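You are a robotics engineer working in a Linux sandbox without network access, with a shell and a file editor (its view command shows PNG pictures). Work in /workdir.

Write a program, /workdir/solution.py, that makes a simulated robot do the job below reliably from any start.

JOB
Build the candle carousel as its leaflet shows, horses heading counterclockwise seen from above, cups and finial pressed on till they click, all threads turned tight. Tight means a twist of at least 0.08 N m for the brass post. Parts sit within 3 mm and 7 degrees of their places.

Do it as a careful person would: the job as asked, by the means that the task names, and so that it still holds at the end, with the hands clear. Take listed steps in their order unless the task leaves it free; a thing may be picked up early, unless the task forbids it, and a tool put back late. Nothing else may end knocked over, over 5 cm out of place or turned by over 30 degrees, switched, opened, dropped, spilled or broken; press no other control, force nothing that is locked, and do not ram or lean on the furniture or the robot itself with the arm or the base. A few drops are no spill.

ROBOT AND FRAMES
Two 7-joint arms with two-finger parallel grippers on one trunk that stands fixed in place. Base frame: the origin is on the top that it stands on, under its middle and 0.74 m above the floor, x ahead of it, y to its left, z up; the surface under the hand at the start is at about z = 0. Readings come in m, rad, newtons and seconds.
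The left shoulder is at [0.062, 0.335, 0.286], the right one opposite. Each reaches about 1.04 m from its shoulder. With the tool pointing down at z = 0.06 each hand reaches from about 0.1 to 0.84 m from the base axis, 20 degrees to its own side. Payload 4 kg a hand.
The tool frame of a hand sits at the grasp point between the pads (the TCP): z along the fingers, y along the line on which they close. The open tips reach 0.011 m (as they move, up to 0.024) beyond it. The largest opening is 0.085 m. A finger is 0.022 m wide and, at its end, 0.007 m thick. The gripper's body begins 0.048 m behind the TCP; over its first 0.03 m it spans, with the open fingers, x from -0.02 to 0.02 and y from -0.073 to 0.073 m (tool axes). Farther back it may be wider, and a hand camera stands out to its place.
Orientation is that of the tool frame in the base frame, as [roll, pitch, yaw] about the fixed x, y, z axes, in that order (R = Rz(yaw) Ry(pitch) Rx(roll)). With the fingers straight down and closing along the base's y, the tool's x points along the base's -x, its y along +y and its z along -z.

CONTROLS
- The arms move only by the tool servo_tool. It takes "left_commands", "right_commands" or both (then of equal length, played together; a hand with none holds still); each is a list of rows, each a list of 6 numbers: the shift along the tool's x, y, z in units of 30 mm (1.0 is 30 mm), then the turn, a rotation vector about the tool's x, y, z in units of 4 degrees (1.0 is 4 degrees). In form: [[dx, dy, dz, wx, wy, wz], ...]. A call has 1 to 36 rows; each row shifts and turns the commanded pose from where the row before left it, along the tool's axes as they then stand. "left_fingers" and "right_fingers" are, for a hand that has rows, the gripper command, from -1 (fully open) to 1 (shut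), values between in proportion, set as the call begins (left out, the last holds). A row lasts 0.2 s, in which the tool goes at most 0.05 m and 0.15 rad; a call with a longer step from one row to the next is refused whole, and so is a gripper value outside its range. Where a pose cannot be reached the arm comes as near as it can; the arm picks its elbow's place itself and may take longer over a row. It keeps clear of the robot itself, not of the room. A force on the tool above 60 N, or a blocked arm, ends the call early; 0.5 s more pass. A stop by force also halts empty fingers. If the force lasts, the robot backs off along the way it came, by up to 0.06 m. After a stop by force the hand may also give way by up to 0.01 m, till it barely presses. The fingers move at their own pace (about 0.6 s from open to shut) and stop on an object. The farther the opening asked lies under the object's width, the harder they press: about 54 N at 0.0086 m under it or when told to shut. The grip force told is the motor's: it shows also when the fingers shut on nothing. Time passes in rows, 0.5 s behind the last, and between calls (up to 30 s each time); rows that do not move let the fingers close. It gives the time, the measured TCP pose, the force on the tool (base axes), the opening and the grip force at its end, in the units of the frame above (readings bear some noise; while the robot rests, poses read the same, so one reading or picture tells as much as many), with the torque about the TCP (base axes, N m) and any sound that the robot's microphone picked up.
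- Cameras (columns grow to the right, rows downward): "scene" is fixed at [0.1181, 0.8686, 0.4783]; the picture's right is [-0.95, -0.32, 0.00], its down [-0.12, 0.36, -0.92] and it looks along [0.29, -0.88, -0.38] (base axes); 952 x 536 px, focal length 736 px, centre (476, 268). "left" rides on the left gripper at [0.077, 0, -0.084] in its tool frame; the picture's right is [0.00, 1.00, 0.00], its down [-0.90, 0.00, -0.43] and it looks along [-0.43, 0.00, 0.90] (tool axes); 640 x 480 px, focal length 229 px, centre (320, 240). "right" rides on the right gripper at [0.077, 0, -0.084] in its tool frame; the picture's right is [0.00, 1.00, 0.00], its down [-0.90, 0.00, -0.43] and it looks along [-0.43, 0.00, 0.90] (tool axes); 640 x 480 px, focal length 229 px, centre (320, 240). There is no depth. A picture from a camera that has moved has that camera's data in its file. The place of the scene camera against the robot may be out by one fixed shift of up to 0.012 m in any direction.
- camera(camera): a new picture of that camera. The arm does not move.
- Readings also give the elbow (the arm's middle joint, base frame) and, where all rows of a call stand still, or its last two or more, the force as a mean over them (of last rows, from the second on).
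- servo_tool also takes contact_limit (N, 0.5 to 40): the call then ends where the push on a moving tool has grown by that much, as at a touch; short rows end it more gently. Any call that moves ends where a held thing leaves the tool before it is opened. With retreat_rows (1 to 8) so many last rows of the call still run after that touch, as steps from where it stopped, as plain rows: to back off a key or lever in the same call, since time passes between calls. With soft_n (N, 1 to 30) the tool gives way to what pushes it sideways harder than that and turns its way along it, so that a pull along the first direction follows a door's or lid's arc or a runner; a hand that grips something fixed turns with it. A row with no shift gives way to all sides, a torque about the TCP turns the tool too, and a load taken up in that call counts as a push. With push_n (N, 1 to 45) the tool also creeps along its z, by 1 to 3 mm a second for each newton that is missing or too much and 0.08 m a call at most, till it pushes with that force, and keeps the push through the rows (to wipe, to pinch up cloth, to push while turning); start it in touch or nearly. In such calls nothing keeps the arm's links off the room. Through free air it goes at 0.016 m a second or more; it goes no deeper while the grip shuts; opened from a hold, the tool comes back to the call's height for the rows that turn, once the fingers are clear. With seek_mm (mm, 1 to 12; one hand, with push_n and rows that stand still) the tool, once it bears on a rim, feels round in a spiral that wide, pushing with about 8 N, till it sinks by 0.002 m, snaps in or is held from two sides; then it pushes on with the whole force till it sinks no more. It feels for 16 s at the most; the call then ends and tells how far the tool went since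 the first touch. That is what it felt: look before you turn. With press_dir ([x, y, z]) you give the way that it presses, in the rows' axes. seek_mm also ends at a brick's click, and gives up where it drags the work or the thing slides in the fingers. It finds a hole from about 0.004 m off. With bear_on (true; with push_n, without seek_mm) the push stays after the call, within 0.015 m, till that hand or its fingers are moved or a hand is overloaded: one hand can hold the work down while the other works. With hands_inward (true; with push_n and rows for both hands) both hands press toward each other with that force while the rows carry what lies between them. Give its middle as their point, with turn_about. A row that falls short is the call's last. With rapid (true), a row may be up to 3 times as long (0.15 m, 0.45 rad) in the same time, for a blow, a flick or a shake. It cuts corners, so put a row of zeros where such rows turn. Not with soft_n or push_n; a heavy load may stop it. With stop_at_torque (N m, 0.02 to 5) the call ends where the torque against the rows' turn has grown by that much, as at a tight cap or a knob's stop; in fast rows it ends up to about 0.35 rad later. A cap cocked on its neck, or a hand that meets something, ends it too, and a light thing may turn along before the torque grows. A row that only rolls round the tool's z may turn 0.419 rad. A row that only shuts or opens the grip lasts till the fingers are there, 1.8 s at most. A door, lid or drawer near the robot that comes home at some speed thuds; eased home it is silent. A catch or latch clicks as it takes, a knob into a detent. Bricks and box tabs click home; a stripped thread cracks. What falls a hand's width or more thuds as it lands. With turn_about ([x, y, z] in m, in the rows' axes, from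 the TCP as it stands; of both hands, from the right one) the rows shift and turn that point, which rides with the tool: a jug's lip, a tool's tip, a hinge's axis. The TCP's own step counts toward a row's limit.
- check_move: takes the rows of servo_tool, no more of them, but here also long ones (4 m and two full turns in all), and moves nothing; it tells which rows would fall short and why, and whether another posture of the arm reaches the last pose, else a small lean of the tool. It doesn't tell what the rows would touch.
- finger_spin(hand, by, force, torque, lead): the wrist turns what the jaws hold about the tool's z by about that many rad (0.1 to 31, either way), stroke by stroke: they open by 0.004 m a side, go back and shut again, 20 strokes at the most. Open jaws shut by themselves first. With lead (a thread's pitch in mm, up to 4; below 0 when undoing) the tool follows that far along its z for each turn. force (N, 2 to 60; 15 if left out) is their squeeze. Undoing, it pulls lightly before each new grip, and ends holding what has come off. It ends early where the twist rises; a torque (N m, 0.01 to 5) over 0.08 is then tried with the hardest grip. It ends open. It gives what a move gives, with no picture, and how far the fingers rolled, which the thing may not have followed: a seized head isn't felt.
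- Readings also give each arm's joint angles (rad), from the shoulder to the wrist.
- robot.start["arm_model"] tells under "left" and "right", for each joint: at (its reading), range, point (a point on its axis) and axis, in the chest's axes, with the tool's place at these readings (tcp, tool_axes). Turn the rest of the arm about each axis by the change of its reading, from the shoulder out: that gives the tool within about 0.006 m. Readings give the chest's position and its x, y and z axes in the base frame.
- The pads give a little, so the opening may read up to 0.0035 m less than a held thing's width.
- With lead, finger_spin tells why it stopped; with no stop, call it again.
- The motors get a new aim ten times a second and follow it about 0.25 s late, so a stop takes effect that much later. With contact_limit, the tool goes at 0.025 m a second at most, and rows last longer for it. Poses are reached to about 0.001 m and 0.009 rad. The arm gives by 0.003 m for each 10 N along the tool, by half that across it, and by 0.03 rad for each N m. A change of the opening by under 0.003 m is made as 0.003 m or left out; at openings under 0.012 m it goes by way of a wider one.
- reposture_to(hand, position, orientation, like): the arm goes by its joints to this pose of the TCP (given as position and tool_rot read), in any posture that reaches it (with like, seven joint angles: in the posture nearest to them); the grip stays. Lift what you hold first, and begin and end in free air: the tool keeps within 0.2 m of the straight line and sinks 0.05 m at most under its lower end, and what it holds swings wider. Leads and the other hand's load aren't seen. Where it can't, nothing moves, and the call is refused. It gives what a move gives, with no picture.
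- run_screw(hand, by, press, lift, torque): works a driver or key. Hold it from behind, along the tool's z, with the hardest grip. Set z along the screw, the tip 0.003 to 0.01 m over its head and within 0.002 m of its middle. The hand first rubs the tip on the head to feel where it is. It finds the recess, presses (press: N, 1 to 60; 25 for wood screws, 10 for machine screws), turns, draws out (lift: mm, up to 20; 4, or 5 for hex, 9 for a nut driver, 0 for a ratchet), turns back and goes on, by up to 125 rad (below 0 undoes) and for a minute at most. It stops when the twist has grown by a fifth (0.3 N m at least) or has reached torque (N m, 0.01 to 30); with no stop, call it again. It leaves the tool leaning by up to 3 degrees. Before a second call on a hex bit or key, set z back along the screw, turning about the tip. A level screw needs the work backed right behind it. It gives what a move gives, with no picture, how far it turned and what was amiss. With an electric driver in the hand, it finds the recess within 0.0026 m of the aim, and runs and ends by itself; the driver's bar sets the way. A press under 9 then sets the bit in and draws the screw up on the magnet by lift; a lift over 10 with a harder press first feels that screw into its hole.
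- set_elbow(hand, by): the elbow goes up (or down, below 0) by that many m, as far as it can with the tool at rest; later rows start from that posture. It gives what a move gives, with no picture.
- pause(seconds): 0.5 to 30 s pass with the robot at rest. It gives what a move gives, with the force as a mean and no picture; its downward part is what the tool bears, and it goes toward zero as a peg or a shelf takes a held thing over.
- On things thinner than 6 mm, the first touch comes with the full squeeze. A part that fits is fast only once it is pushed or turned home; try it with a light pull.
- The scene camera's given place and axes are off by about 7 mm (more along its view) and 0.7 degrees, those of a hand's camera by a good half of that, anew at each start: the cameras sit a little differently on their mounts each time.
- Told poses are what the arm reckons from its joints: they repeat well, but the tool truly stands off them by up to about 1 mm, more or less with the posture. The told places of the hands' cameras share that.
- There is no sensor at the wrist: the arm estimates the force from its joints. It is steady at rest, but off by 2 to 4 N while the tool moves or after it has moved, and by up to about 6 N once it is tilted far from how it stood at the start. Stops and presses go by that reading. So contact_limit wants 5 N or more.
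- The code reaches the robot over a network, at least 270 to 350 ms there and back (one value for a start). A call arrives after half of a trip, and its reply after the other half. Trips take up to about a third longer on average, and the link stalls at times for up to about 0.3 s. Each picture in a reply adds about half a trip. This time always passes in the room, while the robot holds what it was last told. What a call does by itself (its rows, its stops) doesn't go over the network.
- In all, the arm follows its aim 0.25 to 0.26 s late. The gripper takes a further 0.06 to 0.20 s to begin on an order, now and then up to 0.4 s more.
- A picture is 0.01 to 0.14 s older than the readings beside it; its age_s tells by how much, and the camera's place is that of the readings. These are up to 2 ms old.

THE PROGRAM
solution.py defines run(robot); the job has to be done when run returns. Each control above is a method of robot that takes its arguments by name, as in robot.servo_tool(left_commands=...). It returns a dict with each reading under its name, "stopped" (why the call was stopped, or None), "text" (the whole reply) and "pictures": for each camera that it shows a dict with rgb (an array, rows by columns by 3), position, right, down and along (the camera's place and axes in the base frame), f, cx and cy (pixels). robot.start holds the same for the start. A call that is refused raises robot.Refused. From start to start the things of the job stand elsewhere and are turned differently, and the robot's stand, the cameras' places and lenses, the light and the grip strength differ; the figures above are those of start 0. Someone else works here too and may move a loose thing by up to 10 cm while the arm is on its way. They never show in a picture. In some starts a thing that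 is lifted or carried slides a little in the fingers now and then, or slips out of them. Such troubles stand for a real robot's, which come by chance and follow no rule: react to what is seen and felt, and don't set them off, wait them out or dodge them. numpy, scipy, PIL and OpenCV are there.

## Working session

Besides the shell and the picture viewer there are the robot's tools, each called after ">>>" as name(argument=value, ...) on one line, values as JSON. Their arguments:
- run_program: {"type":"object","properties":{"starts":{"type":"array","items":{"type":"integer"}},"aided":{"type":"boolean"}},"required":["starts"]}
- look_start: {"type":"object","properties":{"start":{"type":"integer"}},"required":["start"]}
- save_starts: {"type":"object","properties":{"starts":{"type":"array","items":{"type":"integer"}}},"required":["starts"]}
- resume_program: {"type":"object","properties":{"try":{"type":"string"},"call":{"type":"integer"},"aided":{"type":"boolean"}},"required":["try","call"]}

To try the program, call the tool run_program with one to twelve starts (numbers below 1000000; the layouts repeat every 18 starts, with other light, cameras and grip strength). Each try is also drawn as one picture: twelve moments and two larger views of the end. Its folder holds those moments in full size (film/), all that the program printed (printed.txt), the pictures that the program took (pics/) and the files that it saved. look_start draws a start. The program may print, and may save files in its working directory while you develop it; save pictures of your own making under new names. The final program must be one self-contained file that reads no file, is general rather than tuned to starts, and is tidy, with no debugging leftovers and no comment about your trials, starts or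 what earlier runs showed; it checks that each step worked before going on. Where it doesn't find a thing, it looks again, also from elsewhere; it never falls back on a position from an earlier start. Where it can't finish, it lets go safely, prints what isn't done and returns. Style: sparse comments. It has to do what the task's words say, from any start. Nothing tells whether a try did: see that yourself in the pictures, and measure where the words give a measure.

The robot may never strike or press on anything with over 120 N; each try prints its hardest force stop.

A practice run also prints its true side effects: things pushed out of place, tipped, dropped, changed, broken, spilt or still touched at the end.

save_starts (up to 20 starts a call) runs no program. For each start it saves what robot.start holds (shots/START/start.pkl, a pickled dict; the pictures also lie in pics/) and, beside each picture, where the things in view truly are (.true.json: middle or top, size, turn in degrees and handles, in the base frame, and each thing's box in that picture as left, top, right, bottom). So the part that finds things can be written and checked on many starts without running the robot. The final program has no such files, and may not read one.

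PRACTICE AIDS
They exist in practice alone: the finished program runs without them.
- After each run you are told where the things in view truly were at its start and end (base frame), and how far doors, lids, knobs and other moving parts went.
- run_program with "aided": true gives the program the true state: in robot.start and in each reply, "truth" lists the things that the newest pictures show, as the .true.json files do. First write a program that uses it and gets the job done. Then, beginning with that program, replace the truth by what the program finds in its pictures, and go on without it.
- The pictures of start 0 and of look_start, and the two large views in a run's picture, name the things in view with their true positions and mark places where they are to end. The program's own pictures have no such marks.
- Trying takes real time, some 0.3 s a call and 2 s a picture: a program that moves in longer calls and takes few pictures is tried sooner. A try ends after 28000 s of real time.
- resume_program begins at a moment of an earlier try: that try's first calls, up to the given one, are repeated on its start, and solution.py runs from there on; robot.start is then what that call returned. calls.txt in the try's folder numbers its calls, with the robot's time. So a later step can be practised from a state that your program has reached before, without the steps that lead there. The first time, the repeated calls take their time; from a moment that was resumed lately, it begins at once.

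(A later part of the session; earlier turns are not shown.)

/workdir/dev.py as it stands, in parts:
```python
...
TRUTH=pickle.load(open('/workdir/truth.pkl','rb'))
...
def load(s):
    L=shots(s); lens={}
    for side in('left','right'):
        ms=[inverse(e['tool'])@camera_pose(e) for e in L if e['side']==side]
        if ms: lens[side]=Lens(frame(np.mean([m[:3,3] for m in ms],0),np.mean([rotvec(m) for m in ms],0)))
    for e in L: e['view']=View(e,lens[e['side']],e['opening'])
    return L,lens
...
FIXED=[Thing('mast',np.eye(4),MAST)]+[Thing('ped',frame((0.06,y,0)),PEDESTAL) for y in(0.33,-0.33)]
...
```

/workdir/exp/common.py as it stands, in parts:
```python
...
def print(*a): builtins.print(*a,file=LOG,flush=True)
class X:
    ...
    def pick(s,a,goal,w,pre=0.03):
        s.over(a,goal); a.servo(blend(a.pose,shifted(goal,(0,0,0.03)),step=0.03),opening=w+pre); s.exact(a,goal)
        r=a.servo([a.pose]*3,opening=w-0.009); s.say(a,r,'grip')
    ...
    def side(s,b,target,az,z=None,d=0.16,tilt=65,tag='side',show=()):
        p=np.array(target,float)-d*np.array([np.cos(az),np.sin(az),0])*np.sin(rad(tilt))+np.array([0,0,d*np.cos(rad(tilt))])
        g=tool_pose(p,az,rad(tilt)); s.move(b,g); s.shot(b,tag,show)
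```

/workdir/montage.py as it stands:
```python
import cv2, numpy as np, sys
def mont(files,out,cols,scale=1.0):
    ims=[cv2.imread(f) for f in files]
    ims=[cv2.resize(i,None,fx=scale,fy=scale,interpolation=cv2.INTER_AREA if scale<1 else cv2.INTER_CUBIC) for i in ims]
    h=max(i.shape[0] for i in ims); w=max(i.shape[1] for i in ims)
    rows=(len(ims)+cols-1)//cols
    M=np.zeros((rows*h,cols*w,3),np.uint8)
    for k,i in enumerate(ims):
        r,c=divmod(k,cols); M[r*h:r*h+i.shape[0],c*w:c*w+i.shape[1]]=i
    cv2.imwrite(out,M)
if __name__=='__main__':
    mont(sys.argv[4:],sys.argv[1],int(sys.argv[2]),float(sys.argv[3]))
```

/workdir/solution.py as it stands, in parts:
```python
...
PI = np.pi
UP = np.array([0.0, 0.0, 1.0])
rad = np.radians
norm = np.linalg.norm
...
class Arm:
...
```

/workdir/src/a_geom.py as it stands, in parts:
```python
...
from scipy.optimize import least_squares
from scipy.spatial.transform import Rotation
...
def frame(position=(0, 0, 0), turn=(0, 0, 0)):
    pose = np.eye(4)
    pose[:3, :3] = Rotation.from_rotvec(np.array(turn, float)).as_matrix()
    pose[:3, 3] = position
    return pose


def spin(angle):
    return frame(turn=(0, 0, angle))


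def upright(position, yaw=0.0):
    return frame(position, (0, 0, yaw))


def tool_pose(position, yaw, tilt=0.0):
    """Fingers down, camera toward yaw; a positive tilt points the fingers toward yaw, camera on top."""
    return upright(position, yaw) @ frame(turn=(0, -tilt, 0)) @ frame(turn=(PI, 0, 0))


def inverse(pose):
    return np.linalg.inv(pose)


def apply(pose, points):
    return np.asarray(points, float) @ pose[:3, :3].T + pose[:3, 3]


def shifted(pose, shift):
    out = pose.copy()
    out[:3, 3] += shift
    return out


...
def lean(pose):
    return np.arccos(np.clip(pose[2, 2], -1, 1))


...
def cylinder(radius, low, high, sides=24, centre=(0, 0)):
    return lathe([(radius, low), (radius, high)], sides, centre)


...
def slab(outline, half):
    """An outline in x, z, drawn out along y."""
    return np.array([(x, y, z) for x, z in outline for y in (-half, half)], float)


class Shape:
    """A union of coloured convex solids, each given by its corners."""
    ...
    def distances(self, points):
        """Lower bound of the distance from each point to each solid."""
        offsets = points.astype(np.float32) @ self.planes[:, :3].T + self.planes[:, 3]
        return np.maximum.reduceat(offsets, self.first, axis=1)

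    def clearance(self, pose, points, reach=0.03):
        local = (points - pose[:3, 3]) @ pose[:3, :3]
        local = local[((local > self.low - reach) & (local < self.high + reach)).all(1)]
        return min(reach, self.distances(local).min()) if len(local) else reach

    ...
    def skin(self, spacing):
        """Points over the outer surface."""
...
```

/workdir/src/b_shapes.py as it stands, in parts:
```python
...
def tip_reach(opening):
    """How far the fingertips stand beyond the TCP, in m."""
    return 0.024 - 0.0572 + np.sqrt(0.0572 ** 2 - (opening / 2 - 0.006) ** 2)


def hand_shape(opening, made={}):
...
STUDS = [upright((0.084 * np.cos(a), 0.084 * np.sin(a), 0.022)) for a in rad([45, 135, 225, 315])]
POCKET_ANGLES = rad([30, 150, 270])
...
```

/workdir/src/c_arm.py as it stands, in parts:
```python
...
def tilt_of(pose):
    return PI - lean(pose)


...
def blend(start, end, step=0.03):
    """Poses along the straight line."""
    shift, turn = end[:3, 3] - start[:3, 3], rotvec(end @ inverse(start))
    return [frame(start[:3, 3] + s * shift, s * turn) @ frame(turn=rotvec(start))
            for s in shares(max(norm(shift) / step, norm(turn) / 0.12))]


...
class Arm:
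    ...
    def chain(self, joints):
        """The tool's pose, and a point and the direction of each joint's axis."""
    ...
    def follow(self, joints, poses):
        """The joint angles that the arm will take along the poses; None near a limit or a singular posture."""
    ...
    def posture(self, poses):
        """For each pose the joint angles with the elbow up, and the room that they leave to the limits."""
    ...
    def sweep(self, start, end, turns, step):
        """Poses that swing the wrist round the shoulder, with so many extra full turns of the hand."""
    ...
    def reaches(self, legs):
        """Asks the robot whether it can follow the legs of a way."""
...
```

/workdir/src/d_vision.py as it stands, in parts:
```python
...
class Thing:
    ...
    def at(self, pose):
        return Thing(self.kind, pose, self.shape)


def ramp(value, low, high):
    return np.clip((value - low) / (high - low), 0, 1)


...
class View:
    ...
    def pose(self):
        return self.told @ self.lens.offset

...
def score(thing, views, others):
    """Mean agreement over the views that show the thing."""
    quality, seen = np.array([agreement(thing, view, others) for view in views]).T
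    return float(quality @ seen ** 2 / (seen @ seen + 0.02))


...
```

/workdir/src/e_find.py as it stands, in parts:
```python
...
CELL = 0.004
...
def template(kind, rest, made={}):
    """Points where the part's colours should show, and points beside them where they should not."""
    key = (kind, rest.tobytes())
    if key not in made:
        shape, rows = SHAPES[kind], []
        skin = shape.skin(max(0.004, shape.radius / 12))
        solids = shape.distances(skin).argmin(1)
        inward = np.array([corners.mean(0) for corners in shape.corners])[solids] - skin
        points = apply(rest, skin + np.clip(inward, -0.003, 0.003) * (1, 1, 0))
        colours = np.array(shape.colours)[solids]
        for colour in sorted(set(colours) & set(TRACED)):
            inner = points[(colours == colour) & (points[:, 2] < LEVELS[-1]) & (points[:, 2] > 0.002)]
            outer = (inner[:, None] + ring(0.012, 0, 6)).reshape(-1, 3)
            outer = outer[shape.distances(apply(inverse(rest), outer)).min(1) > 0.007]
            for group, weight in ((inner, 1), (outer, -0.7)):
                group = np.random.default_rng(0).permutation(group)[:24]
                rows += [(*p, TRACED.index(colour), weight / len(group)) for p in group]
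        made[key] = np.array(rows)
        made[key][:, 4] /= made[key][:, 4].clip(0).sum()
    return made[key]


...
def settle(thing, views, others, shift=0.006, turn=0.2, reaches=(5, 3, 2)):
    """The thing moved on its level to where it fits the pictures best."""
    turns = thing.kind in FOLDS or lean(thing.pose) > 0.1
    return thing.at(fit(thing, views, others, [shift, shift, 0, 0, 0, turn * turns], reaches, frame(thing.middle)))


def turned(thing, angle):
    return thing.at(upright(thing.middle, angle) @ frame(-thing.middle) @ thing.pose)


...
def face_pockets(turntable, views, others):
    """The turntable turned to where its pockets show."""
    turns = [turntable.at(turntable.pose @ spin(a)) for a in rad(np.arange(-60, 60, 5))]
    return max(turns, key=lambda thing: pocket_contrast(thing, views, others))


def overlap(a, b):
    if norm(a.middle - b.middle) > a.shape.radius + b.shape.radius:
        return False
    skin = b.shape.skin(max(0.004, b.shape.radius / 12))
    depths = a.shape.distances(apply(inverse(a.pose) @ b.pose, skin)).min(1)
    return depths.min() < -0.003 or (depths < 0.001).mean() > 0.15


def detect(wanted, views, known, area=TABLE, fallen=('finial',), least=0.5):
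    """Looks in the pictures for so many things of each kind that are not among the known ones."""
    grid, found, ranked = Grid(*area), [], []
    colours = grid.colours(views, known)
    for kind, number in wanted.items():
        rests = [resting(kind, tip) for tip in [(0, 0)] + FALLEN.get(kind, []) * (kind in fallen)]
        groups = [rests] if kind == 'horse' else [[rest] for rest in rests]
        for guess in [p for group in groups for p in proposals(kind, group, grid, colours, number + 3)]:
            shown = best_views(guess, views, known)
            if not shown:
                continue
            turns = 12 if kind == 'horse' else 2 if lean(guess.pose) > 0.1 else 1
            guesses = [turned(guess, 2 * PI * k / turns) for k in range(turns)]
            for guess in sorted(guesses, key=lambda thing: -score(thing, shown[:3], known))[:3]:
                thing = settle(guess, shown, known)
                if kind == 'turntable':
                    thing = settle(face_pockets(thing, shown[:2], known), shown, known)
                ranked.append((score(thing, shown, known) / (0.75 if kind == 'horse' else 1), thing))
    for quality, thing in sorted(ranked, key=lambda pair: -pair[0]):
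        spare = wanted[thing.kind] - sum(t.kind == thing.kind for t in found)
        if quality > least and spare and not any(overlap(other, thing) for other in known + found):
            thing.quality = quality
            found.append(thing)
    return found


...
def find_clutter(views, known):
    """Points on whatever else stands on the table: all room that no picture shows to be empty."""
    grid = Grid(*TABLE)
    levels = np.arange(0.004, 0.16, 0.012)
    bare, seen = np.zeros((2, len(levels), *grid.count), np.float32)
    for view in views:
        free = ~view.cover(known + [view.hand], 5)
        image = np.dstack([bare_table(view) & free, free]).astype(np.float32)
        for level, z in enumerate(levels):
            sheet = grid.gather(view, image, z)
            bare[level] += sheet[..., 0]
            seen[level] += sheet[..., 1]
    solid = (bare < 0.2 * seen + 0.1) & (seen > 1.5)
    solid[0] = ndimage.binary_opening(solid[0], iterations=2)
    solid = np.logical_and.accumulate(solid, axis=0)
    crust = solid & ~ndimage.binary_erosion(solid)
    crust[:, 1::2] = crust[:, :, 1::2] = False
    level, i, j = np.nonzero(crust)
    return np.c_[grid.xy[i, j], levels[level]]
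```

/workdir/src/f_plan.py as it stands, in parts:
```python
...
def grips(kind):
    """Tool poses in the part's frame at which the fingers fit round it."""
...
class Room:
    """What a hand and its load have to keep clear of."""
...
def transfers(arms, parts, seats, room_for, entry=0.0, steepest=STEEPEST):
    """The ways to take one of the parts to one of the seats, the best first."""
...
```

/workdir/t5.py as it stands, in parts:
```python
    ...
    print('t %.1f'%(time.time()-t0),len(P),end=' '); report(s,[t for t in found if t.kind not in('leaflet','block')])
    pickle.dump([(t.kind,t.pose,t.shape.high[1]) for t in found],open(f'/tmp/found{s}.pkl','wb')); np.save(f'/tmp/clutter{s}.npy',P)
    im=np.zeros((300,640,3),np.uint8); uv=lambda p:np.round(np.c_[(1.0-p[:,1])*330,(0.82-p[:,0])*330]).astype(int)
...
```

```bash
cd /workdir && export OMP_NUM_THREADS=1 OPENBLAS_NUM_THREADS=1 && python3 - <<'EOF'
s=open('/workdir/src/e_find.py').read()
a=s.index("            turns = 12 if kind == 'horse'"); b=s.index("    for quality, thing in sorted(ranked")
s=s[:a]+'''            guesses = [turned(guess, k * PI / 6) for k in range(12 if kind == 'horse' else 1)]
            for guess in sorted(guesses, key=lambda thing: -score(thing, shown[:3], known))[:2]:
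                thing = settle(guess, shown, known)
                if kind == 'turntable':
                    thing = settle(face_pockets(thing, shown[:2], known), shown, known)
                things = [thing]
                if kind == 'horse' or lean(thing.pose) > 0.1:
                    things.append(settle(turned(thing, PI), shown, known))
                ranked += [(score(thing, shown, known), thing) for thing in things]
'''+s[b:]
s=s.replace("    solid[0] = ndimage.binary_opening(solid[0], iterations=2)\n","""    solid[0] = ndimage.binary_opening(solid[0], iterations=2)
    patches, _ = ndimage.label(solid[0])
    solid[0] &= (np.bincount(patches.ravel()) * CELL ** 2 > 0.0012)[patches]
""")
open('/workdir/src/e_find.py','w').write(s)
EOF
sed -i '/^    print(\[(np.round/d' t5.py
(python3 t5.py 0 1 2 3 4 5 6 7 8 > /tmp/o1.txt &  python3 t5.py 9 10 11 12 13 14 15 16 17 > /tmp/o2.txt; wait); cat /tmp/o1.txt /tmp/o2.txt | sed 's/ | /|/g; s/ q0\././g' | cut -c1-400; python3 montage.py v/a.png 3 0.7 /tmp/map{0,1,2,3,4,5,6,7,8,9,10,11,12,13,14,15,16,17}.png
```

```text
t 13.5 17032 0 bas 0.5/-0.88|tur 1.1/0.86|can 0.7.78|fan 0.4.74|pos 0.0.85|cup 0.8.84|cup 1.7.82|cup 1.0.82|?cup [ 0.235 -0.383] 0.82|fin 0.3.81|can 0.5.77|can 0.6.76|can 0.5.75|can 0.6.73|hor 0.5/1.64|hor 1.5/-0.61|hor 0.3/2.60 MISSING []
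t 12.9 11764 1 bas 0.4/0.86|tur 1.2/0.85|can 0.4.78|fan 0.4.72|cup 0.3.83|cup 0.5.83|fin 0.6.83|cup 0.8.82|pos 0.7.82|cup 0.7.78|can 0.2.76|can 0.4.75|can 0.3.74|can 0.6.73|hor 1.0/0.62|hor 1.0/-0.61|hor 3.9/179.51 MISSING []
t 12.8 13834 2 tur 1.3/-0.86|bas 0.8/-0.84|can 0.7.77|fan 1.1.71|pos 1.3.83|cup 1.0.82|cup 1.6.80|cup 0.4.79|cup 0.3.77|fin 1.3.77|can 1.1.76|can 1.4.74|can 1.3.74|can 0.7.71|hor 1.6/1.64|hor 1.2/-0.61|hor 0.8/-1.60 MISSING []
t 13.1 14571 3 bas 1.2/0.86|tur 0.7/-0.86|can 1.7.79|fan 0.3.72|cup 1.9.83|pos 1.0.82|?cup [ 0.207 -0.23 ] 0.82|fin 1.5.80|cup 0.9.80|cup 1.4.78|can 0.8.75|can 0.3.75|can 0.8.74|can 0.3.74|hor 2.2/0.64|hor 0.9/2.61|hor 2.7/11.53 MISSING []
t 12.7 7739 4 bas 0.5/0.85|tur 0.4/-0.79|fan 0.3.70|pos 1.0.84|cup 1.6.83|cup 1.1.81|cup 0.6.80|cup 1.2.79|fin 0.8.78|can 0.3.77|can 0.8.76|can 0.4.75|can 0.9.71|hor 0.7/-0.67|hor 0.4/-1.66|hor 1.5/-0.62 MISSING [('striped canopy', [0.483, 0.55, 0.021])]
t 13.2 19338 5 bas 1.4/-0.84|tur 1.4/0.82|can 0.1.77|fan 1.6.71|fin 0.4.81|pos 1.5.80|cup 2.2.80|can 2.2.78|cup 0.5.78|can 1.4.76|can 0.5.76|can 2.1.75|cup 0.2.74|cup 0.5.74|hor 0.9/-0.62|hor 1.6/2.60|hor 0.7/1.56 MISSING []
t 12.9 14335 6 bas 0.8/0.87|tur 0.9/0.82|can 0.7.76|fan 0.5.70|pos 0.6.85|cup 0.7.83|cup 0.7.83|cup 1.4.79|fin 0.4.78|can 1.5.78|cup 0.7.77|can 1.3.77|can 0.8.76|can 0.4.75|hor 1.7/-1.66|hor 0.2/-0.59|hor 1.5/0.58 MISSING []
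t 12.7 13991 7 bas 0.2/0.86|tur 0.7/-0.85|can 0.2.78|fan 0.6.70|cup 1.9.84|pos 0.2.83|cup 1.0.83|fin 0.4.83|?cup [ 0.115 -0.19 ] 0.83|can 0.9.78|can 0.9.77|can 1.2.76|cup 0.6.75|can 0.7.72|hor 0.2/1.61|hor 0.6/0.60|hor 1.1/-1.59 MISSING []
t 12.5 13521 8 bas 1.6/-0.87|tur 1.6/-0.84|can 1.1.80|fan 0.6.71|pos 0.9.84|cup 1.0.80|can 1.1.80|can 1.6.80|can 2.2.80|fin 1.8.79|cup 1.1.79|cup 1.3.78|can 0.8.75|?cup [ 0.168 -0.223] 0.75|hor 2.3/-1.65|hor 1.9/-1.60|hor 1.1/1.60 MISSING []
t 13.1 17284 9 bas 1.1/0.88|tur 0.4/-0.85|can 0.5.79|fan 1.6.74|pos 0.4.82|fin 0.8.82|cup 2.1.80|cup 1.1.80|can 1.5.78|cup 0.8.77|can 1.3.77|can 1.5.77|can 1.2.75|?cup [ 0.135 -0.244] 0.72|hor 0.9/2.66|hor 1.3/0.63|hor 0.3/0.61 MISSING []
t 13.0 13783 10 bas 0.8/0.86|tur 1.2/-0.84|can 0.7.77|fan 0.3.70|pos 1.3.84|cup 0.6.84|?cup [ 0.226 -0.199] 0.84|fin 1.5.82|can 0.9.82|cup 0.5.81|can 0.8.78|can 0.3.78|can 0.8.77|cup 0.6.77|hor 1.1/0.68|hor 0.5/2.59|hor 2.0/-1.55 MISSING []
t 13.0 18018 11 bas 0.8/0.86|tur 0.7/-0.83|can 0.5.79|fan 0.8.74|pos 0.5.84|fin 0.5.79|cup 0.5.78|can 0.7.77|can 0.4.77|can 1.1.77|cup 0.6.76|cup 1.0.75|can 1.0.75|cup 1.3.74|hor 0.9/-0.65|hor 0.8/-0.62|hor 1.4/-1.59 MISSING []
t 12.7 10431 12 tur 0.6/0.87|bas 0.6/0.84|fan 0.3.69|pos 0.8.84|cup 1.5.83|cup 0.9.83|fin 0.8.82|cup 0.7.79|cup 0.6.78|can 1.2.76|can 0.2.74|can 0.9.73|can 1.1.73|hor 0.4/-0.64|hor 0.8/0.60|hor 0.5/2.48 MISSING [('striped canopy', [0.483, 0.45, 0.021])]
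t 13.1 16455 13 tur 0.8/-0.84|bas 0.8/-0.84|fan 1.6.69|pos 0.4.83|can 1.3.82|fin 0.7.80|can 1.5.76|cup 1.6.76|can 1.5.76|cup 1.1.75|cup 0.6.75|can 0.9.74|cup 2.9.71|hor 0.3/1.67|hor 0.8/-1.63|hor 1.3/-2.63 MISSING [('striped canopy', [0.483, 0.25, 0.021])]
t 12.8 15785 14 bas 0.9/-0.86|tur 1.1/0.81|can 0.7.77|fan 1.1.73|pos 0.4.85|cup 0.5.83|cup 0.9.82|can 1.2.81|cup 1.6.81|fin 0.1.76|cup 1.8.76|can 0.9.75|can 1.6.71|can 1.1.70|hor 1.9/-1.64|hor 0.2/-1.62|hor 1.8/-1.60 MISSING []
t 13.1 15188 15 tur 0.8/0.84|bas 1.3/0.84|can 0.9.75|fan 1.3.73|cup 0.9.82|cup 0.3.82|cup 0.7.80|cup 0.2.80|pos 0.8.80|fin 1.4.75|can 0.9.75|can 0.8.73|can 1.0.72|can 1.4.72|hor 0.5/1.67|hor 1.8/0.61 MISSING [('carousel horse', [0.068, 0.146, 0.029])]
t 12.6 16872 16 bas 0.7/-0.88|tur 0.5/-0.85|can 0.7.76|fan 1.3.73|pos 1.0.84|cup 0.8.84|fin 1.0.82|cup 1.2.81|can 1.4.80|cup 0.9.80|can 1.1.78|can 1.0.78|cup 0.9.77|can 0.7.77|hor 0.1/-0.66|hor 1.1/-0.62|hor 0.2/0.60 MISSING []
t 12.6 14830 17 tur 0.7/-0.88|bas 0.6/0.87|can 0.8.80|fan 1.1.70|pos 0.4.84|cup 0.9.83|cup 1.4.81|fin 0.3.81|cup 1.9.80|can 0.4.79|can 0.6.77|can 0.5.76|cup 1.8.75|can 0.8.75|hor 1.2/-0.66|hor 0.2/-0.63|hor 0.8/-0.61 MISSING []
```

View /workdir/v/a.png

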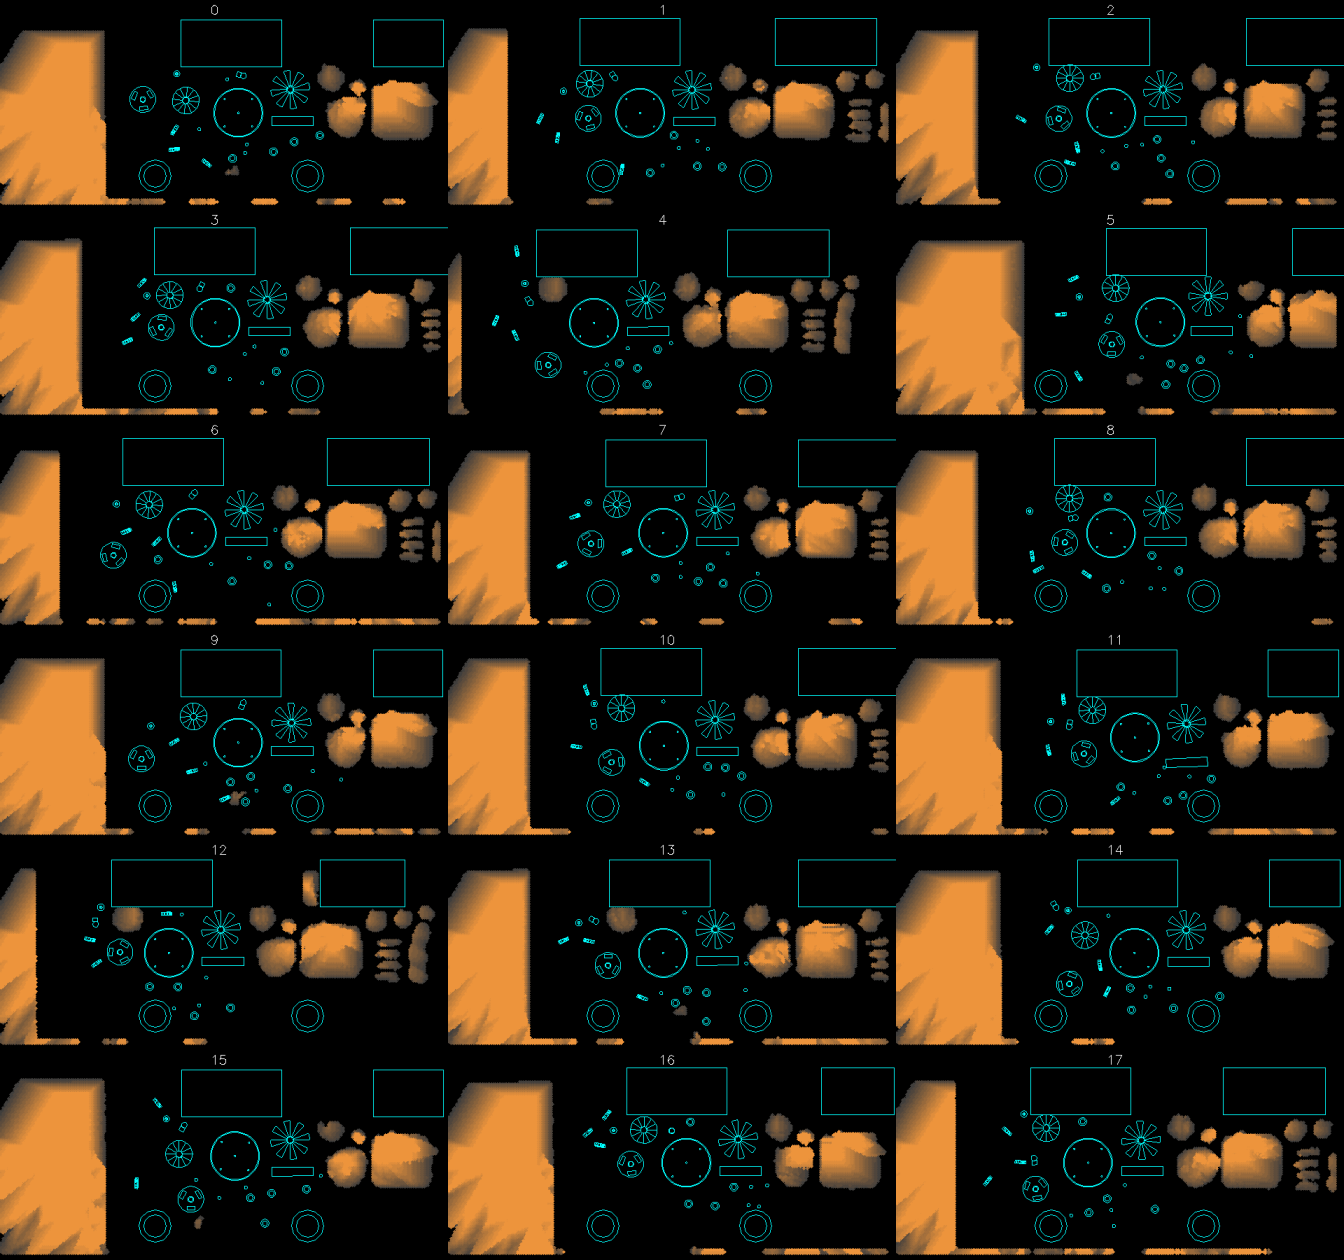

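```bash
cd /workdir && export OMP_NUM_THREADS=1 OPENBLAS_NUM_THREADS=1 && python3 - <<'EOF'
s=open('/workdir/src/e_find.py').read()
s=s.replace("    if norm(a.middle - b.middle) > a.shape.radius + b.shape.radius:\n        return False\n    skin = b.shape.skin(max(0.004, b.shape.radius / 12))\n    depths = a.shape.distances(apply(inverse(a.pose) @ b.pose, skin)).min(1)\n    return depths.min() < -0.003 or (depths < 0.001).mean() > 0.15",
"    if norm(a.middle - b.middle) > a.shape.radius + b.shape.radius:\n        return False\n    depths = a.shape.distances(apply(inverse(a.pose), b.points)).min(1)\n    return depths.min() < -0.003 - 0.012 * (a.kind == 'leaflet') or (depths < 0.001).mean() > 0.15")
s=s.replace("skin = shape.skin(max(0.004, shape.radius / 12))","skin = shape.skin(max(0.004, shape.radius / 12))")
open('/workdir/src/e_find.py','w').write(s)
EOF
sed -i 's/pickle.dump(\[(t.kind,t.pose,t.shape.high\[1\]) for t in found\]/pickle.dump([(t.kind,t.pose,t.shape.high[1]) for t in found]/' t5.py
(python3 t5.py 4 12 > /tmp/o1.txt &  python3 t5.py 13 > /tmp/o2.txt; wait); cat /tmp/o1.txt /tmp/o2.txt | grep -o 'MISSING.*'
cat > t12.py <<'EOF'
from dev import *
class Fake:
    Refused=KeyError
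    def __init__(s,st): s.start=st
    def check_move(s,**k):
        rows=list(k.values())[0]; assert len(rows)<=36
        return {'text':'ok'}
def desc(p): return '%s %d>%d'%(p.arm.side[0],np.degrees(tilt_of(p.pick))*np.sign(p.pick[2,0]+1e-6)+.5,np.degrees(tilt_of(p.place))*np.sign(p.place[2,0]+1e-6)+.5)+('W' if p.width>.04 else '')
for s in map(int,sys.argv[1:]):
    st=pickle.load(open(f'shots/{s}/start.pkl','rb')); rb=Fake(st); rd=dict(st); arms=[Arm(rb,k,rd) for k in('left','right')]
    for a in arms:
        rd[a.side+'_position']=a.home[:3,3]; rd[a.side+'_tool_rot']=Rotation.from_matrix(a.home[:3,:3]).as_euler('xyz'); rd[a.side+'_joint angles']=a.posture(a.home)[0][0]
        assert norm(a.chain(a.joints)[0]-a.home)<0.1,(a.chain(a.joints)[0],a.home)
    things=[]
    for k,p,w in pickle.load(open(f'/tmp/found{s}.pkl','rb')):
        things.append(Thing(k,p,Shape([('paper',slab([(-3,0),(200,0),(153,270)],w*1000))]) if k=='leaflet' else None))
    if s==15: things.append(Thing('horse',upright((.068,.146,0),rad([t['yaw'] for t in TRUTH[15] if t['centre'][:2]==[.068,.146]][0]))))
    C=np.load(f'/tmp/clutter{s}.npy')
    if s==15: C=C[norm(C[:,:2]-(.068,.146),axis=1)>.06]
    COL=Shape([('white',cylinder(65,330,750,12))])
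    def room_for(arm,part):
        return Room(np.vstack([C]+[t.points for t in things+FIXED if t is not part]+[Thing('c',frame((*a.shoulder[:2],0)),COL).points for a in arms if arm and a is not arm]))
    base=[t for t in things if t.kind=='base'][0]; out=[]; t0=time.time()
    seats={'cup':[base.pose@x for x in STUDS],'candle':[shifted(base.pose@x,UP*.01) for x in STUDS]}
    for k,z in dict(post=.022,turntable=.036,canopy=.1045,fan=.1465,finial=.1835).items(): seats[k]=[shifted(base.pose,UP*z)]
    entry=dict(cup=.008,post=.01,turntable=.158,horse=.008,candle=.016,canopy=.09,fan=.048,finial=.011)
    for kind in ['cup']*4+['post','turntable']+['horse']*3+['candle']*4+['canopy','fan','finial']:
        parts=[t for t in things if t.kind==kind and not t.placed]
        p=next(transfers(arms,parts,seats[kind],room_for,entry[kind],0.05 if kind=='post' else STEEPEST),None)
        if p is None: out.append(kind[:3]+' NONE'+str(np.round(parts[0].pose[:2,3],2))); part=parts[0]; part.pose=seats[kind].pop(0)
        else: out.append(kind[:3]+' '+desc(p)); part=p.part; part.pose=p.place@inverse(p.pick)@part.pose; seats[kind].pop(p.seat)
        part.placed=True
        if kind=='turntable': seats['horse']=[part.pose@spin(a)@upright((.0391,0,.004),PI/2) for a in POCKET_ANGLES]
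    print(s,'t%.0f'%(time.time()-t0),'|'.join(out),flush=True)
EOF
timeout 500 python3 t12.py 0 4
```

```text
MISSING []
MISSING []
MISSING []
0 t51 cup l 0>0|cup l 0>0|cup l 0>0|cup l 10>10|pos l 0>0|tur l 0>0|hor NONE[0.17 0.25]|hor NONE[0.26 0.25]|hor NONE[0.12 0.11]|can l 0>0|can l 0>0|can l 0>0|can r 0>0|can l 0>0|fan r 0>0|fin NONE[ 0.5  -0.03]
4 t48 cup r 10>10|cup l -9>-9|cup r 10>10|cup r 20>20|pos l 0>0|tur l 10>10|hor NONE[0.64 0.7 ]|hor NONE[0.28 0.71]|hor NONE[0.34 0.8 ]|can l 0>0|can r 0>0|can r -19>-19|can l -29>-29|can l 10>10|fan l 0>0|fin NONE[0.44 0.66]
```

```bash
cd /workdir && export OMP_NUM_THREADS=1 OPENBLAS_NUM_THREADS=1 && cat > t13.py <<'EOF'
from dev import *
for k in PINCHES:
    d={}
    for g in grips(k): d.setdefault((g.width,g.charge,round(float(g.pose[0,1]))),[]).append(int(round(np.degrees(tilt_of(g.pose))*np.sign(g.pose[2,0]+1e-6))))
    print(k,{a:sorted(set(b)) for a,b in d.items()})
for k in('horse','finial'):
    skin=Thing(k,np.eye(4)).points
    for point,yaws,width,bite,c in PINCHES[k]:
        for yaw in yaws[:2]:
            print(k,yaw,[(t,round(1000*float(hand_shape(width).clearance(p,skin)),1),round(1000*float(hand_shape(width+.012).clearance(p,skin)),1)) for t in (-60,-50,-30,0,30,40,50,60) for p in [tool_pose(point,yaw,rad(t))@frame((0,0,bite-tip_reach(width)))]])
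EOF
python3 t13.py
```

```text
cup {(0.0208, 0, 0): [-110, -100, -90, -80, -70, -60, -50, -40, -30, -20, -10, 0, 10, 20, 30, 40, 50, 60, 70, 80, 90, 100, 110]}
post {(0.0118, 0, 0): [-120, -110, -100, -90, -80, -70, -60, -50, -40, -30, -20, -10, 0, 10, 20, 30, 40, 50, 60, 70, 80, 90, 100, 110, 120, 130, 140], (0.0118, 1, 0): [-150, -140, -130, -120, -110, -100, -90, -80, -70, -60, -50, -40, -30, -20, 20, 30, 40, 50, 60, 70, 80, 90, 100, 110, 120, 130, 140, 150]}
turntable {(0.019, 0, 0): [-110, -100, -90, -80, -70, -60, -50, -40, -30, -20, -10, 0, 10, 20, 30, 40, 50, 60, 70, 80, 90, 100, 110, 120], (0.024, 1, 0): [-100, -90, -80, -70, -60, -50, -40, -30, 30, 40, 50, 60, 70, 80, 90, 100]}
horse {(0.012, 0, 0): [-170, -160, -150, -140, -130, -120, -110, -100, -90, -80, -70, -60, -50, -40, -30, -20, -10, 0, 10, 20, 30, 40, 50, 60, 70, 80, 90, 100, 110, 120, 130, 140, 150, 160, 170, 180], (0.0425, 3, 1): [-170, -160, -150, -140, -130, -120, -110, -100, -90, -80, 80, 90, 100, 110, 120, 130, 140, 150, 160, 170, 180], (0.0425, 3, -1): [-170, -160, -150, -140, -130, -120, -110, -100, -90, -80, 80, 90, 100, 110, 120, 130, 140, 150, 160, 170, 180]}
candle {(0.0135, 0, 0): [-170, -160, -150, -140, -130, -120, -110, -100, -90, -80, -70, -60, -50, -40, -30, -20, -10, 0, 10, 20, 30, 40, 50, 60, 70, 80, 90, 100, 110, 120, 130, 140, 150, 160, 170, 180], (0.0135, 1, 0): [-170, -160, -150, -140, -130, -120, -110, -100, -90, -80, -70, -60, -50, -40, -30, -20, -10, 0, 10, 20, 30, 40, 50, 60, 70, 80, 90, 100, 110, 120, 130, 140, 150, 160, 170, 180]}
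canopy {(0.0288, 0, 0): [-90, -30, -20, -10, 0, 10, 20, 30, 90]}
fan {(0.0312, 0, 0): [-70, -60, -50, -40, -30, -20, -10, 0, 10, 20, 30, 40, 50, 60, 70]}
finial {(0.0245, 0, 0): [-170, -160, -150, -140, -130, -120, -110, -100, -90, -80, -70, -60, -50, -40, -30, -20, -10, 0, 10, 20, 30, 40, 50, 60, 70, 80, 90, 100, 110, 120, 130, 140, 150, 160, 170, 180]}
horse 0 [(-60, -0.3, 5.7), (-50, -0.3, 5.7), (-30, -0.3, 5.7), (0, -0.3, 5.7), (30, -0.3, 5.7), (40, -0.3, 5.7), (50, -0.3, 5.7), (60, -0.3, 5.7)]
horse 3.141592653589793 [(-60, -0.3, 5.7), (-50, -0.3, 5.7), (-30, -0.3, 5.7), (0, -0.3, 5.7), (30, -0.3, 5.7), (40, -0.3, 5.7), (50, -0.3, 5.7), (60, -0.3, 5.7)]
horse 1.5707963267948966 [(-60, -2.1, 2.5), (-50, -3.5, 2.5), (-30, -3.5, 2.5), (0, -3.5, 2.5), (30, -3.5, 2.5), (40, -3.5, 2.5), (50, -3.5, 2.5), (60, -2.1, 2.5)]
horse -1.5707963267948966 [(-60, -2.1, 2.5), (-50, -3.5, 2.5), (-30, -3.5, 2.5), (0, -3.5, 2.5), (30, -3.5, 2.5), (40, -3.5, 2.5), (50, -3.5, 2.5), (60, -2.1, 2.5)]
finial 0 [(-60, -0.3, 5.7), (-50, -0.3, 5.7), (-30, -0.3, 5.7), (0, -0.3, 5.7), (30, -0.3, 5.7), (40, -0.3, 5.7), (50, -0.3, 5.7), (60, -0.3, 5.7)]
```

```bash
cd /workdir && export OMP_NUM_THREADS=1 OPENBLAS_NUM_THREADS=1 && cat > src/f_plan.py <<'EOF'


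# ---------------------------------------------------------------- grips and routes

HOVER, PICK_GAP, RELEASE_GAP = 0.055, 0.016, 0.007
STEEPEST = rad(62)
WALL = 0.77
PAD = 0.011
# Pinch point, yaws, width, how far the fingertips reach past that point, and a charge on the less sure grips.
PINCHES = {'cup': [((0, 0, 0.019), [0], 0.0208, 0.008, 0)],
           'post': [((0, 0, 0.135), [0], 0.0118, 0.018, 0), ((0, 0, 0.05), [0], 0.0118, 0.008, 1)],
           'turntable': [((0, 0, 0.118), [0], 0.019, 0.014, 0), ((0, 0, 0.05), [0], 0.024, 0.012, 1)],
           'horse': [((-0.003, 0, 0.033), [0, PI], 0.012, 0.008, 0),
                     ((-0.00125, 0, 0.025), [PI / 2, -PI / 2], 0.0425, 0.008, 3)],
           'candle': [((0, 0, 0.04), [0], 0.0135, 0.012, 0)],
           'canopy': [((0, 0, 0.038), [0], 0.0288, 0.007, 0)],
           'fan': [((0, 0, 0.022), [0], 0.0312, 0.008, 0)],
           'finial': [((0, 0, 0.028), [0], 0.0245, 0.009, 0)]}
Grip = namedtuple('Grip', 'pose width charge')
Transfer = namedtuple('Transfer', 'arm part seat pick place width')


def twins(pose, kind):
    """The poses in which a part is as good as in this one."""
    return [pose] if kind == 'horse' else [pose @ spin(angle) for angle in rad(np.arange(0, 360, 15))]


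def workable(pose, steepest=STEEPEST):
    return -pose[2, 2] > np.cos(steepest) and abs(pose[2, 1]) < 0.12


def grips(part):
    """Tool poses in the part's frame at which the fingers fit round it, their tips just above what it rests on."""
    skin, poses, bottom = part.at(np.eye(4)).points, twins(part.pose, part.kind), part.bottom
    for point, yaws, width, bite, charge in PINCHES[part.kind]:
        for yaw, tilt in itertools.product(yaws, rad(np.arange(-170, 181, 10))):
            pinch = tool_pose(point, yaw, tilt)
            seen = next((pose @ pinch for pose in poses if workable(pose @ pinch)), None)
            if seen is None:
                continue
            height, down, aside = seen[2, 3] - bottom - 0.002, -seen[2, 2], max(abs(seen[2, 0]), 1e-6)
            edge = min(PAD, (height - min(bite, height / (down + aside)) * down) / aside)
            depth = min(bite, (height - edge * aside) / down)
            pose = pinch @ frame((np.sign(seen[2, 0]) * (PAD - edge), 0, depth - tip_reach(width)))
            if (hand_shape(width).clearance(pose, skin) > -0.0012
                    and hand_shape(width + RELEASE_GAP).clearance(pose, skin) > 0.001):
                yield Grip(pose, width, charge)


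class Room:
    """Points that a hand and its load have to keep clear of."""

    def __init__(self, points):
        self.points = points[np.argsort(points[:, 2])].astype(np.float32)
        self.heights = self.points[:, 2].copy()

    def near(self, centre, radius):
        return Room(self.points[norm(self.points - centre, axis=1) < radius])

    def gap(self, shape, pose):
        corners = apply(pose, shape.all_corners)
        low, high = corners.min(0), corners.max(0)
        points = self.points[np.searchsorted(self.heights, low[2] - 0.03):]
        points = points[(points[:, 1] > low[1] - 0.03) & (points[:, 1] < high[1] + 0.03)]
        return min(shape.clearance(pose, points), WALL - high[0]), low[2]

    def hand_gap(self, opening, pose):
        gap, lowest = self.gap(hand_shape(opening), pose)
        return gap if lowest > 0.001 else -1

    def clear(self, poses, opening, load, least):
        return all(self.hand_gap(opening, pose) > least
                   and (load is None or self.gap(load.shape, pose @ load.pose)[0] > least) for pose in poses)

    def arm_clear(self, arm, track, opening):
        along, tall = np.linspace(0, 1, 8)[:, None], self.points[np.searchsorted(self.heights, 0.17):]
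        for joints in track[::-3]:
            tool, points, _ = arm.chain(joints)
            upper, fore = (points[k] + along * (points[k + 2] - points[k]) for k in (1, 3))
            if cdist(fore, tall).min() < 0.065 or hand_shape(opening).clearance(tool, upper, 0.1) < 0.07:
                return False
        return True

    def route(self, arm, joints, start, goal, opening, load=None):
        """A way up, across and down again, as low as is safe, and the joint angles at its end."""
        step = 0.04 if load is None else 0.03
        lowest = 0.2 if load is None else 0.075 + start[2, 3] - load.at(start @ load.pose).bottom
        for back, extra in itertools.product((0, 0.1), (0, 0.05, 0.11, 0.17, 0.23)):
            a, b = start @ frame((0, 0, -back)), goal @ frame((0, 0, -back))
            high_a, high_b = (shifted(pose, UP * max(0, lowest + extra - pose[2, 3])) for pose in (a, b))
            up = blend(start, a, step) * (back > 0) + blend(a, high_a, step) * bool(high_a[2, 3] > a[2, 3])
            down = blend(high_b, b, step) * bool(high_b[2, 3] > b[2, 3]) + blend(b, goal, step) * (back > 0)
            if not self.clear(up + down, opening, load, 0.002):
                continue
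            for turns in (0, 1, -1):
                across = arm.sweep(high_a, high_b, turns, step)
                track = arm.follow(joints, up + across + down)
                if track and self.clear(across, opening, load, 0.015) and self.arm_clear(arm, track, opening):
                    return up + across + down, track[-1]
        return None, None


def stances(arms, poses, grip, gap, room, steepest=STEEPEST):
    """For each arm the tool poses that leave room for the hand, with what speaks against them."""
    poses = [pose @ grip.pose for pose in poses if workable(pose @ grip.pose, steepest)]
    found = {arm: [] for arm in arms}
    for pose, ease in zip(poses, zip(*[arm.posture(poses)[1] for arm in arms if poses])):
        free = room.hand_gap(grip.width + gap, pose) if max(ease) > 0 else 0
        if free > 0.0025 and room.hand_gap(grip.width, pose) > 0.0025:
            charge = (tilt_of(pose) / 0.9) ** 2 - min(pose[2, 0], 0) + 3 * ramp(free, 0.012, 0.002)
            for arm, room_left in zip(arms, ease):
                if room_left > 0:
                    found[arm].append((charge + 2 * ramp(room_left, 0.6, 0), pose))
    return found


def options(arms, parts, seats, room_for, steepest=STEEPEST):
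    """All pairs of a stance at a part and one at a seat with the same grip, the best first."""
    kind, places, pairs = parts[0].kind, {}, []
    rooms = [room_for(parts[0] if len(parts) == 1 else None).near(seat[:3, 3], 0.42) for seat in seats]
    for part in parts:
        room = room_for(part).near(part.middle, 0.42)
        for grip in grips(part):
            key = np.round(grip.pose, 4).tobytes()
            if key not in places:
                places[key] = [stances(arms, twins(seat, kind), grip, RELEASE_GAP, rooms[number], steepest)
                               for number, seat in enumerate(seats)]
            if any(found[arm] for found in places[key] for arm in arms):
                picks = stances(arms, twins(part.pose, kind), grip, PICK_GAP, room)
                pairs += [(grip.charge + pick[0] + 1.5 * place[0], Transfer(arm, part, seat, pick[1], place[1], grip.width))
                          for arm in arms for seat, found in enumerate(places[key])
                          for place in found[arm] for pick in picks[arm]]
    return [plan for _, plan in sorted(pairs, key=lambda pair: pair[0])]


def rehearse(plan, room, entry):
    """The legs of a transfer, as far as they can be made: to the part, down, up, to the seat, down."""
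    arm, load = plan.arm, plan.part.at(inverse(plan.pick) @ plan.part.pose)
    above_pick, above_place = shifted(plan.pick, UP * HOVER), shifted(plan.place, UP * (entry + 0.015))
    legs, joints, start = [], arm.joints, arm.pose
    for goal, opening, held, straight in ((above_pick, plan.width + PICK_GAP, None, False),
                                          (plan.pick, plan.width + PICK_GAP, None, True),
                                          (above_pick, plan.width, load, True),
                                          (above_place, plan.width, load, False),
                                          (plan.place, plan.width + RELEASE_GAP, None, True)):
        if straight:
            leg = blend(start, goal, 0.02)
            track = room.clear(leg, opening, held, 0.001) and arm.follow(joints, leg)
            joints = track[-1] if track and room.arm_clear(arm, track, opening) else None
        else:
            leg, joints = room.route(arm, joints, start, goal, opening, held)
        if joints is None:
            break
        legs.append(leg)
        start = goal
    return legs


def first_feasible(plans, room_for, entry, patience=40):
    """The first of the transfers that clears everything and that the robot says it can follow."""
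    strikes = Counter()
    for plan in plans:
        pick, place = (plan.arm, id(plan.pick)), (plan.arm, id(plan.place))
        if strikes[pick] >= 3 or strikes[place] >= 2:
            continue
        legs = rehearse(plan, room_for(plan.part, plan.arm), entry)
        if len(legs) == 5 and plan.arm.reaches(legs):
            return plan
        if len(legs) < 3 or len(legs) == 5 and not plan.arm.reaches(legs[:3]):
            strikes[pick] += 3
        else:
            strikes.update([pick, place])
        patience -= 1
        if not patience:
            break
    return None
EOF
sed -i 's/import ConvexHull, cKDTree/import ConvexHull\nfrom scipy.spatial.distance import cdist/' src/a_geom.py
python3 - <<'EOF'
s=open('/workdir/t12.py').read()
s=s.replace("def room_for(arm,part):","def room_for(part,arm=None):")
s=s.replace("p=next(transfers(arms,parts,seats[kind],room_for,entry[kind],0.05 if kind=='post' else STEEPEST),None)","O=options(arms,parts,seats[kind],room_for,0.05 if kind=='post' else STEEPEST); p=first_feasible(O,room_for,entry[kind])")
s=s.replace("' NONE'+","' NONE%d'%len(O)+")
open('/workdir/t12.py','w').write(s)
EOF
(python3 t12.py 0 1 2 3 4 5 6 7 8 > /tmp/o1.txt &  python3 t12.py 9 10 11 12 13 14 15 16 17 > /tmp/o2.txt; wait); cat /tmp/o1.txt /tmp/o2.txt | sed 's/ 0>0//g'
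```

```text
0 t20 cup l|cup l|cup l|cup l 10>10|pos l|tur l|hor r 50>50|hor l -49>-49|hor NONE0[0.12 0.11]|can l|can r|can l|can l|can l|fan r|fin r -37>50
1 t16 cup r|cup l|cup r|cup l|pos l|tur r 20>20|hor l -49>-49|hor l -49>-49|hor NONE0[0.09 0.25]|can l|can r|can l|can r|can l|fan l|fin NONE0[0.51 0.3 ]
2 t21 cup l|cup l|cup l|cup r|pos l|tur r 10>10|hor l -49>-49|hor r 50>50|hor r 60>60W|can l|can r|can l|can r|can l|fan l|fin l -47>40
3 t20 cup l|cup l|cup l|cup r|pos l|tur r 10>10|hor l -49>-49|hor r -49>-49|hor NONE0[0.36 0.41]|can l|can l|can l|can r -9>-9|can l|fan l|fin NONE25[0.51 0.12]
4 t18 cup r|cup l|cup r 10>10|cup r 30>30|pos l|tur l 10>10|hor l -49>-49|hor l -49>-49|hor NONE0[0.28 0.71]|can l|can r|can r -19>-19|can l -39>-39|can l 10>10|fan l|fin l 28>-59
5 t18 cup l|cup l|cup l -9>-9|cup l -9>-9|pos l|tur l|hor r -49>-49|hor r 60>60W|hor NONE0[0.1  0.21]|can l|can r|can r 10>10|can l 20>20|can l|fan r|fin r -47>40
6 t18 cup l|cup l|cup r|cup r|pos l|tur l 10>10|hor r 50>50|hor l -49>-49|hor NONE0[0.3  0.32]|can l|can r|can l|can r -9>-9|can l|fan l|fin NONE0[0.49 0.18]
7 t19 cup l|cup l|cup l|cup r|pos l|tur r 20>20|hor r 50>50|hor r 50>50|hor NONE0[0.25 0.23]|can l|can l|can l|can l -19>-19|can l|fan l|fin r -27>60
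8 t18 cup l|cup r|cup l|cup l|pos l|tur r|hor r 50>50|hor l -49>-49|hor NONE0[0.15 0.18]|can l|can l|can r|can l|can l|fan l|fin NONE0[0.4  0.25]
9 t19 cup l|cup r|cup l -9>-9|cup r|pos l|tur r 20>20|hor r 50>50|hor NONE2[0.09 0.03]|hor NONE1[0.21 0.17]|can l|can r|can l 10>10|can l 30>30|can l|fan r|fin NONE0[ 0.48 -0.04]
10 t19 cup l|cup l|cup l|cup r|pos l|tur r 10>10|hor l -49>-49|hor r 50>50|hor NONE1[0.16 0.15]|can l|can r|can l|can r|can l|fan l|fin r -37>50
11 t21 cup l|cup r|cup l -9>-9|cup l -19>-19|pos l|tur r|hor r 50>50|hor l -49>-49|hor NONE1[0.08 0.05]|can l|can l|can l|can l|can l|fan l 10>10|fin r -37>50
12 t18 cup r|cup r|cup l 10>10|cup r -9>-9|pos l|tur l 10>10|hor l -49>-49|hor l -49>-49|hor NONE0[0.5  0.28]|can l|can r|can r|can r 40>40|can l|fan l|fin l -47>40
13 t19 cup l|cup l|cup l|cup r|pos l|tur r 10>10|hor r 50>50|hor l 50>50|hor NONE0[0.14 0.16]|can r|can l|can l -9>-9|can l 10>10|can l|fan l|fin l -37>50
14 t20 cup l|cup l|cup l 20>20|cup l -19>-19|pos l|tur r|hor l 50>50|hor r -49>-49|hor NONE1[0.43 0.34]|can l|can l|can l|can l|can l|fan r|fin r -47>40
15 t19 cup l|cup l|cup l|cup l|pos l|tur r|hor l -49>-49|hor r 50>50|hor r 50>50|can r|can r|can l|can l 10>10|can r|fan r|fin NONE0[0.47 0.22]
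16 t19 cup l|cup l|cup l|cup l|pos l|tur r|hor r 50>50|hor l -49>-49|hor r 60>60W|can l|can l 10>10|can l -19>-19|can l -29>-29|can l|fan r|fin l
17 t19 cup r|cup l|cup r|cup r 10>10|pos l|tur r 20>20|hor r 50>50|hor l -49>-49|hor r 50>50|can r|can l|can r|can r -19>-19|can l|fan l|fin l -47>40
```

```bash
cd /workdir && export OMP_NUM_THREADS=1 OPENBLAS_NUM_THREADS=1 && cat > t13.py <<'EOF'
from dev import *
T=Thing('turntable',frame((0,0,.036))); P=Thing('post',frame((0,0,.022)))
seats=[T.pose@spin(a)@upright((.0391,0,.004),PI/2) for a in POCKET_ANGLES]
H=[Thing('horse',s) for s in seats[1:]]
cups=np.vstack([Thing('cup',spin(a)@STUDS[0]).points for a in np.arange(0,6.28,.2)])
R=[Room(np.vstack([T.points,P.points])),Room(np.vstack([h.points for h in H])),Room(cups)]
for x,z in((-.003,.033),(-.008,.033),(.003,.035),(.007,.040)):
  for yaw,name in((0,'behind/camtop'),(PI,'front/camtop')):
    for sg in(1,-1):
        row=[]
        for t in(35,40,45,50,55,60,65):
            g=seats[0]@tool_pose((x,0,z),yaw+(sg<0)*PI,sg*rad(t))@frame((0,0,.008-tip_reach(.012)))
            row.append('%d:'%t+'/'.join('%.0f'%(1000*min(r.hand_gap(o,g) for o in(.012,.019))) for r in R))
        print(x,z,name[:6],'top' if sg>0 else 'below',*row)
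print('lengthwise')
for yaw in(PI/2,-PI/2):
    row=[]
    for t in range(-60,61,10):
        g=seats[0]@tool_pose((0,0,.031),yaw,rad(t))@frame((0,0,.008-tip_reach(.044)))
        row.append('%d:'%t+'/'.join('%.0f'%(1000*min(r.hand_gap(o,g) for o in(.044,.053))) for r in R))
    print(*row)
EOF
python3 t13.py
```

```text
-0.003 0.033 behind top 35:-0/3/14 40:1/0/13 45:3/0/13 50:3/-2/13 55:3/-3/12 60:3/-5/12 65:3/-5/12
-0.003 0.033 behind below 35:-0/3/14 40:1/0/13 45:3/0/13 50:3/-2/13 55:3/-3/12 60:3/-5/12 65:3/-5/12
-0.003 0.033 front/ top 35:-4/11/14 40:-3/9/13 45:-0/7/13 50:3/5/13 55:3/2/13 60:3/1/13 65:3/-2/13
-0.003 0.033 front/ below 35:-4/11/14 40:-3/9/13 45:-0/7/13 50:3/5/13 55:3/2/13 60:3/1/13 65:3/-2/13
-0.008 0.033 behind top 35:3/1/14 40:3/1/13 45:3/-1/13 50:3/-1/13 55:3/-2/13 60:3/-3/13 65:3/-3/13
-0.008 0.033 behind below 35:3/1/14 40:3/1/13 45:3/-1/13 50:3/-1/13 55:3/-2/13 60:3/-3/13 65:3/-3/13
-0.008 0.033 front/ top 35:-6/13/13 40:-5/11/13 45:-4/9/13 50:-0/6/13 55:1/4/13 60:2/1/13 65:3/-2/13
-0.008 0.033 front/ below 35:-6/13/13 40:-5/11/13 45:-4/9/13 50:-0/6/13 55:1/4/13 60:2/1/13 65:3/-2/13
0.003 0.035 behind top 35:-4/3/15 40:-2/2/14 45:-1/-0/14 50:1/-2/14 55:3/-3/14 60:3/-4/14 65:3/-6/14
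0.003 0.035 behind below 35:-4/3/15 40:-2/2/14 45:-1/-0/14 50:1/-2/14 55:3/-3/14 60:3/-4/14 65:3/-6/14
0.003 0.035 front/ top 35:1/12/15 40:2/10/15 45:3/7/14 50:3/6/14 55:3/4/14 60:3/2/14 65:3/-0/14
0.003 0.035 front/ below 35:1/12/15 40:2/10/15 45:3/7/14 50:3/6/14 55:3/4/14 60:3/2/14 65:3/-0/14
0.007 0.04 behind top 35:-6/8/17 40:-5/5/17 45:-3/3/17 50:0/1/17 55:1/-1/16 60:2/-3/16 65:3/-5/16
0.007 0.04 behind below 35:-6/8/17 40:-5/5/17 45:-3/3/17 50:0/1/17 55:1/-1/16 60:2/-3/16 65:3/-5/16
0.007 0.04 front/ top 35:2/15/16 40:3/13/16 45:3/11/16 50:3/9/17 55:3/7/17 60:3/6/17 65:3/3/17
0.007 0.04 front/ below 35:2/15/16 40:3/13/16 45:3/11/16 50:3/9/17 55:3/7/17 60:3/6/17 65:3/3/17
lengthwise
-60:-4/-8/-4 -50:-8/-3/16 -40:-15/-1/19 -30:-17/5/20 -20:-17/10/19 -10:-16/15/18 0:-3/20/15 10:-1/23/13 20:-1/21/14 30:8/17/14 40:8/17/15 50:8/18/15 60:8/18/16
-60:8/18/16 -50:8/18/15 -40:8/17/15 -30:8/17/14 -20:10/21/14 -10:-4/23/13 0:-14/20/15 10:-16/15/18 20:-17/10/19 30:-17/5/20 40:-15/-1/19 50:-8/-3/19 60:-4/-8/17
```

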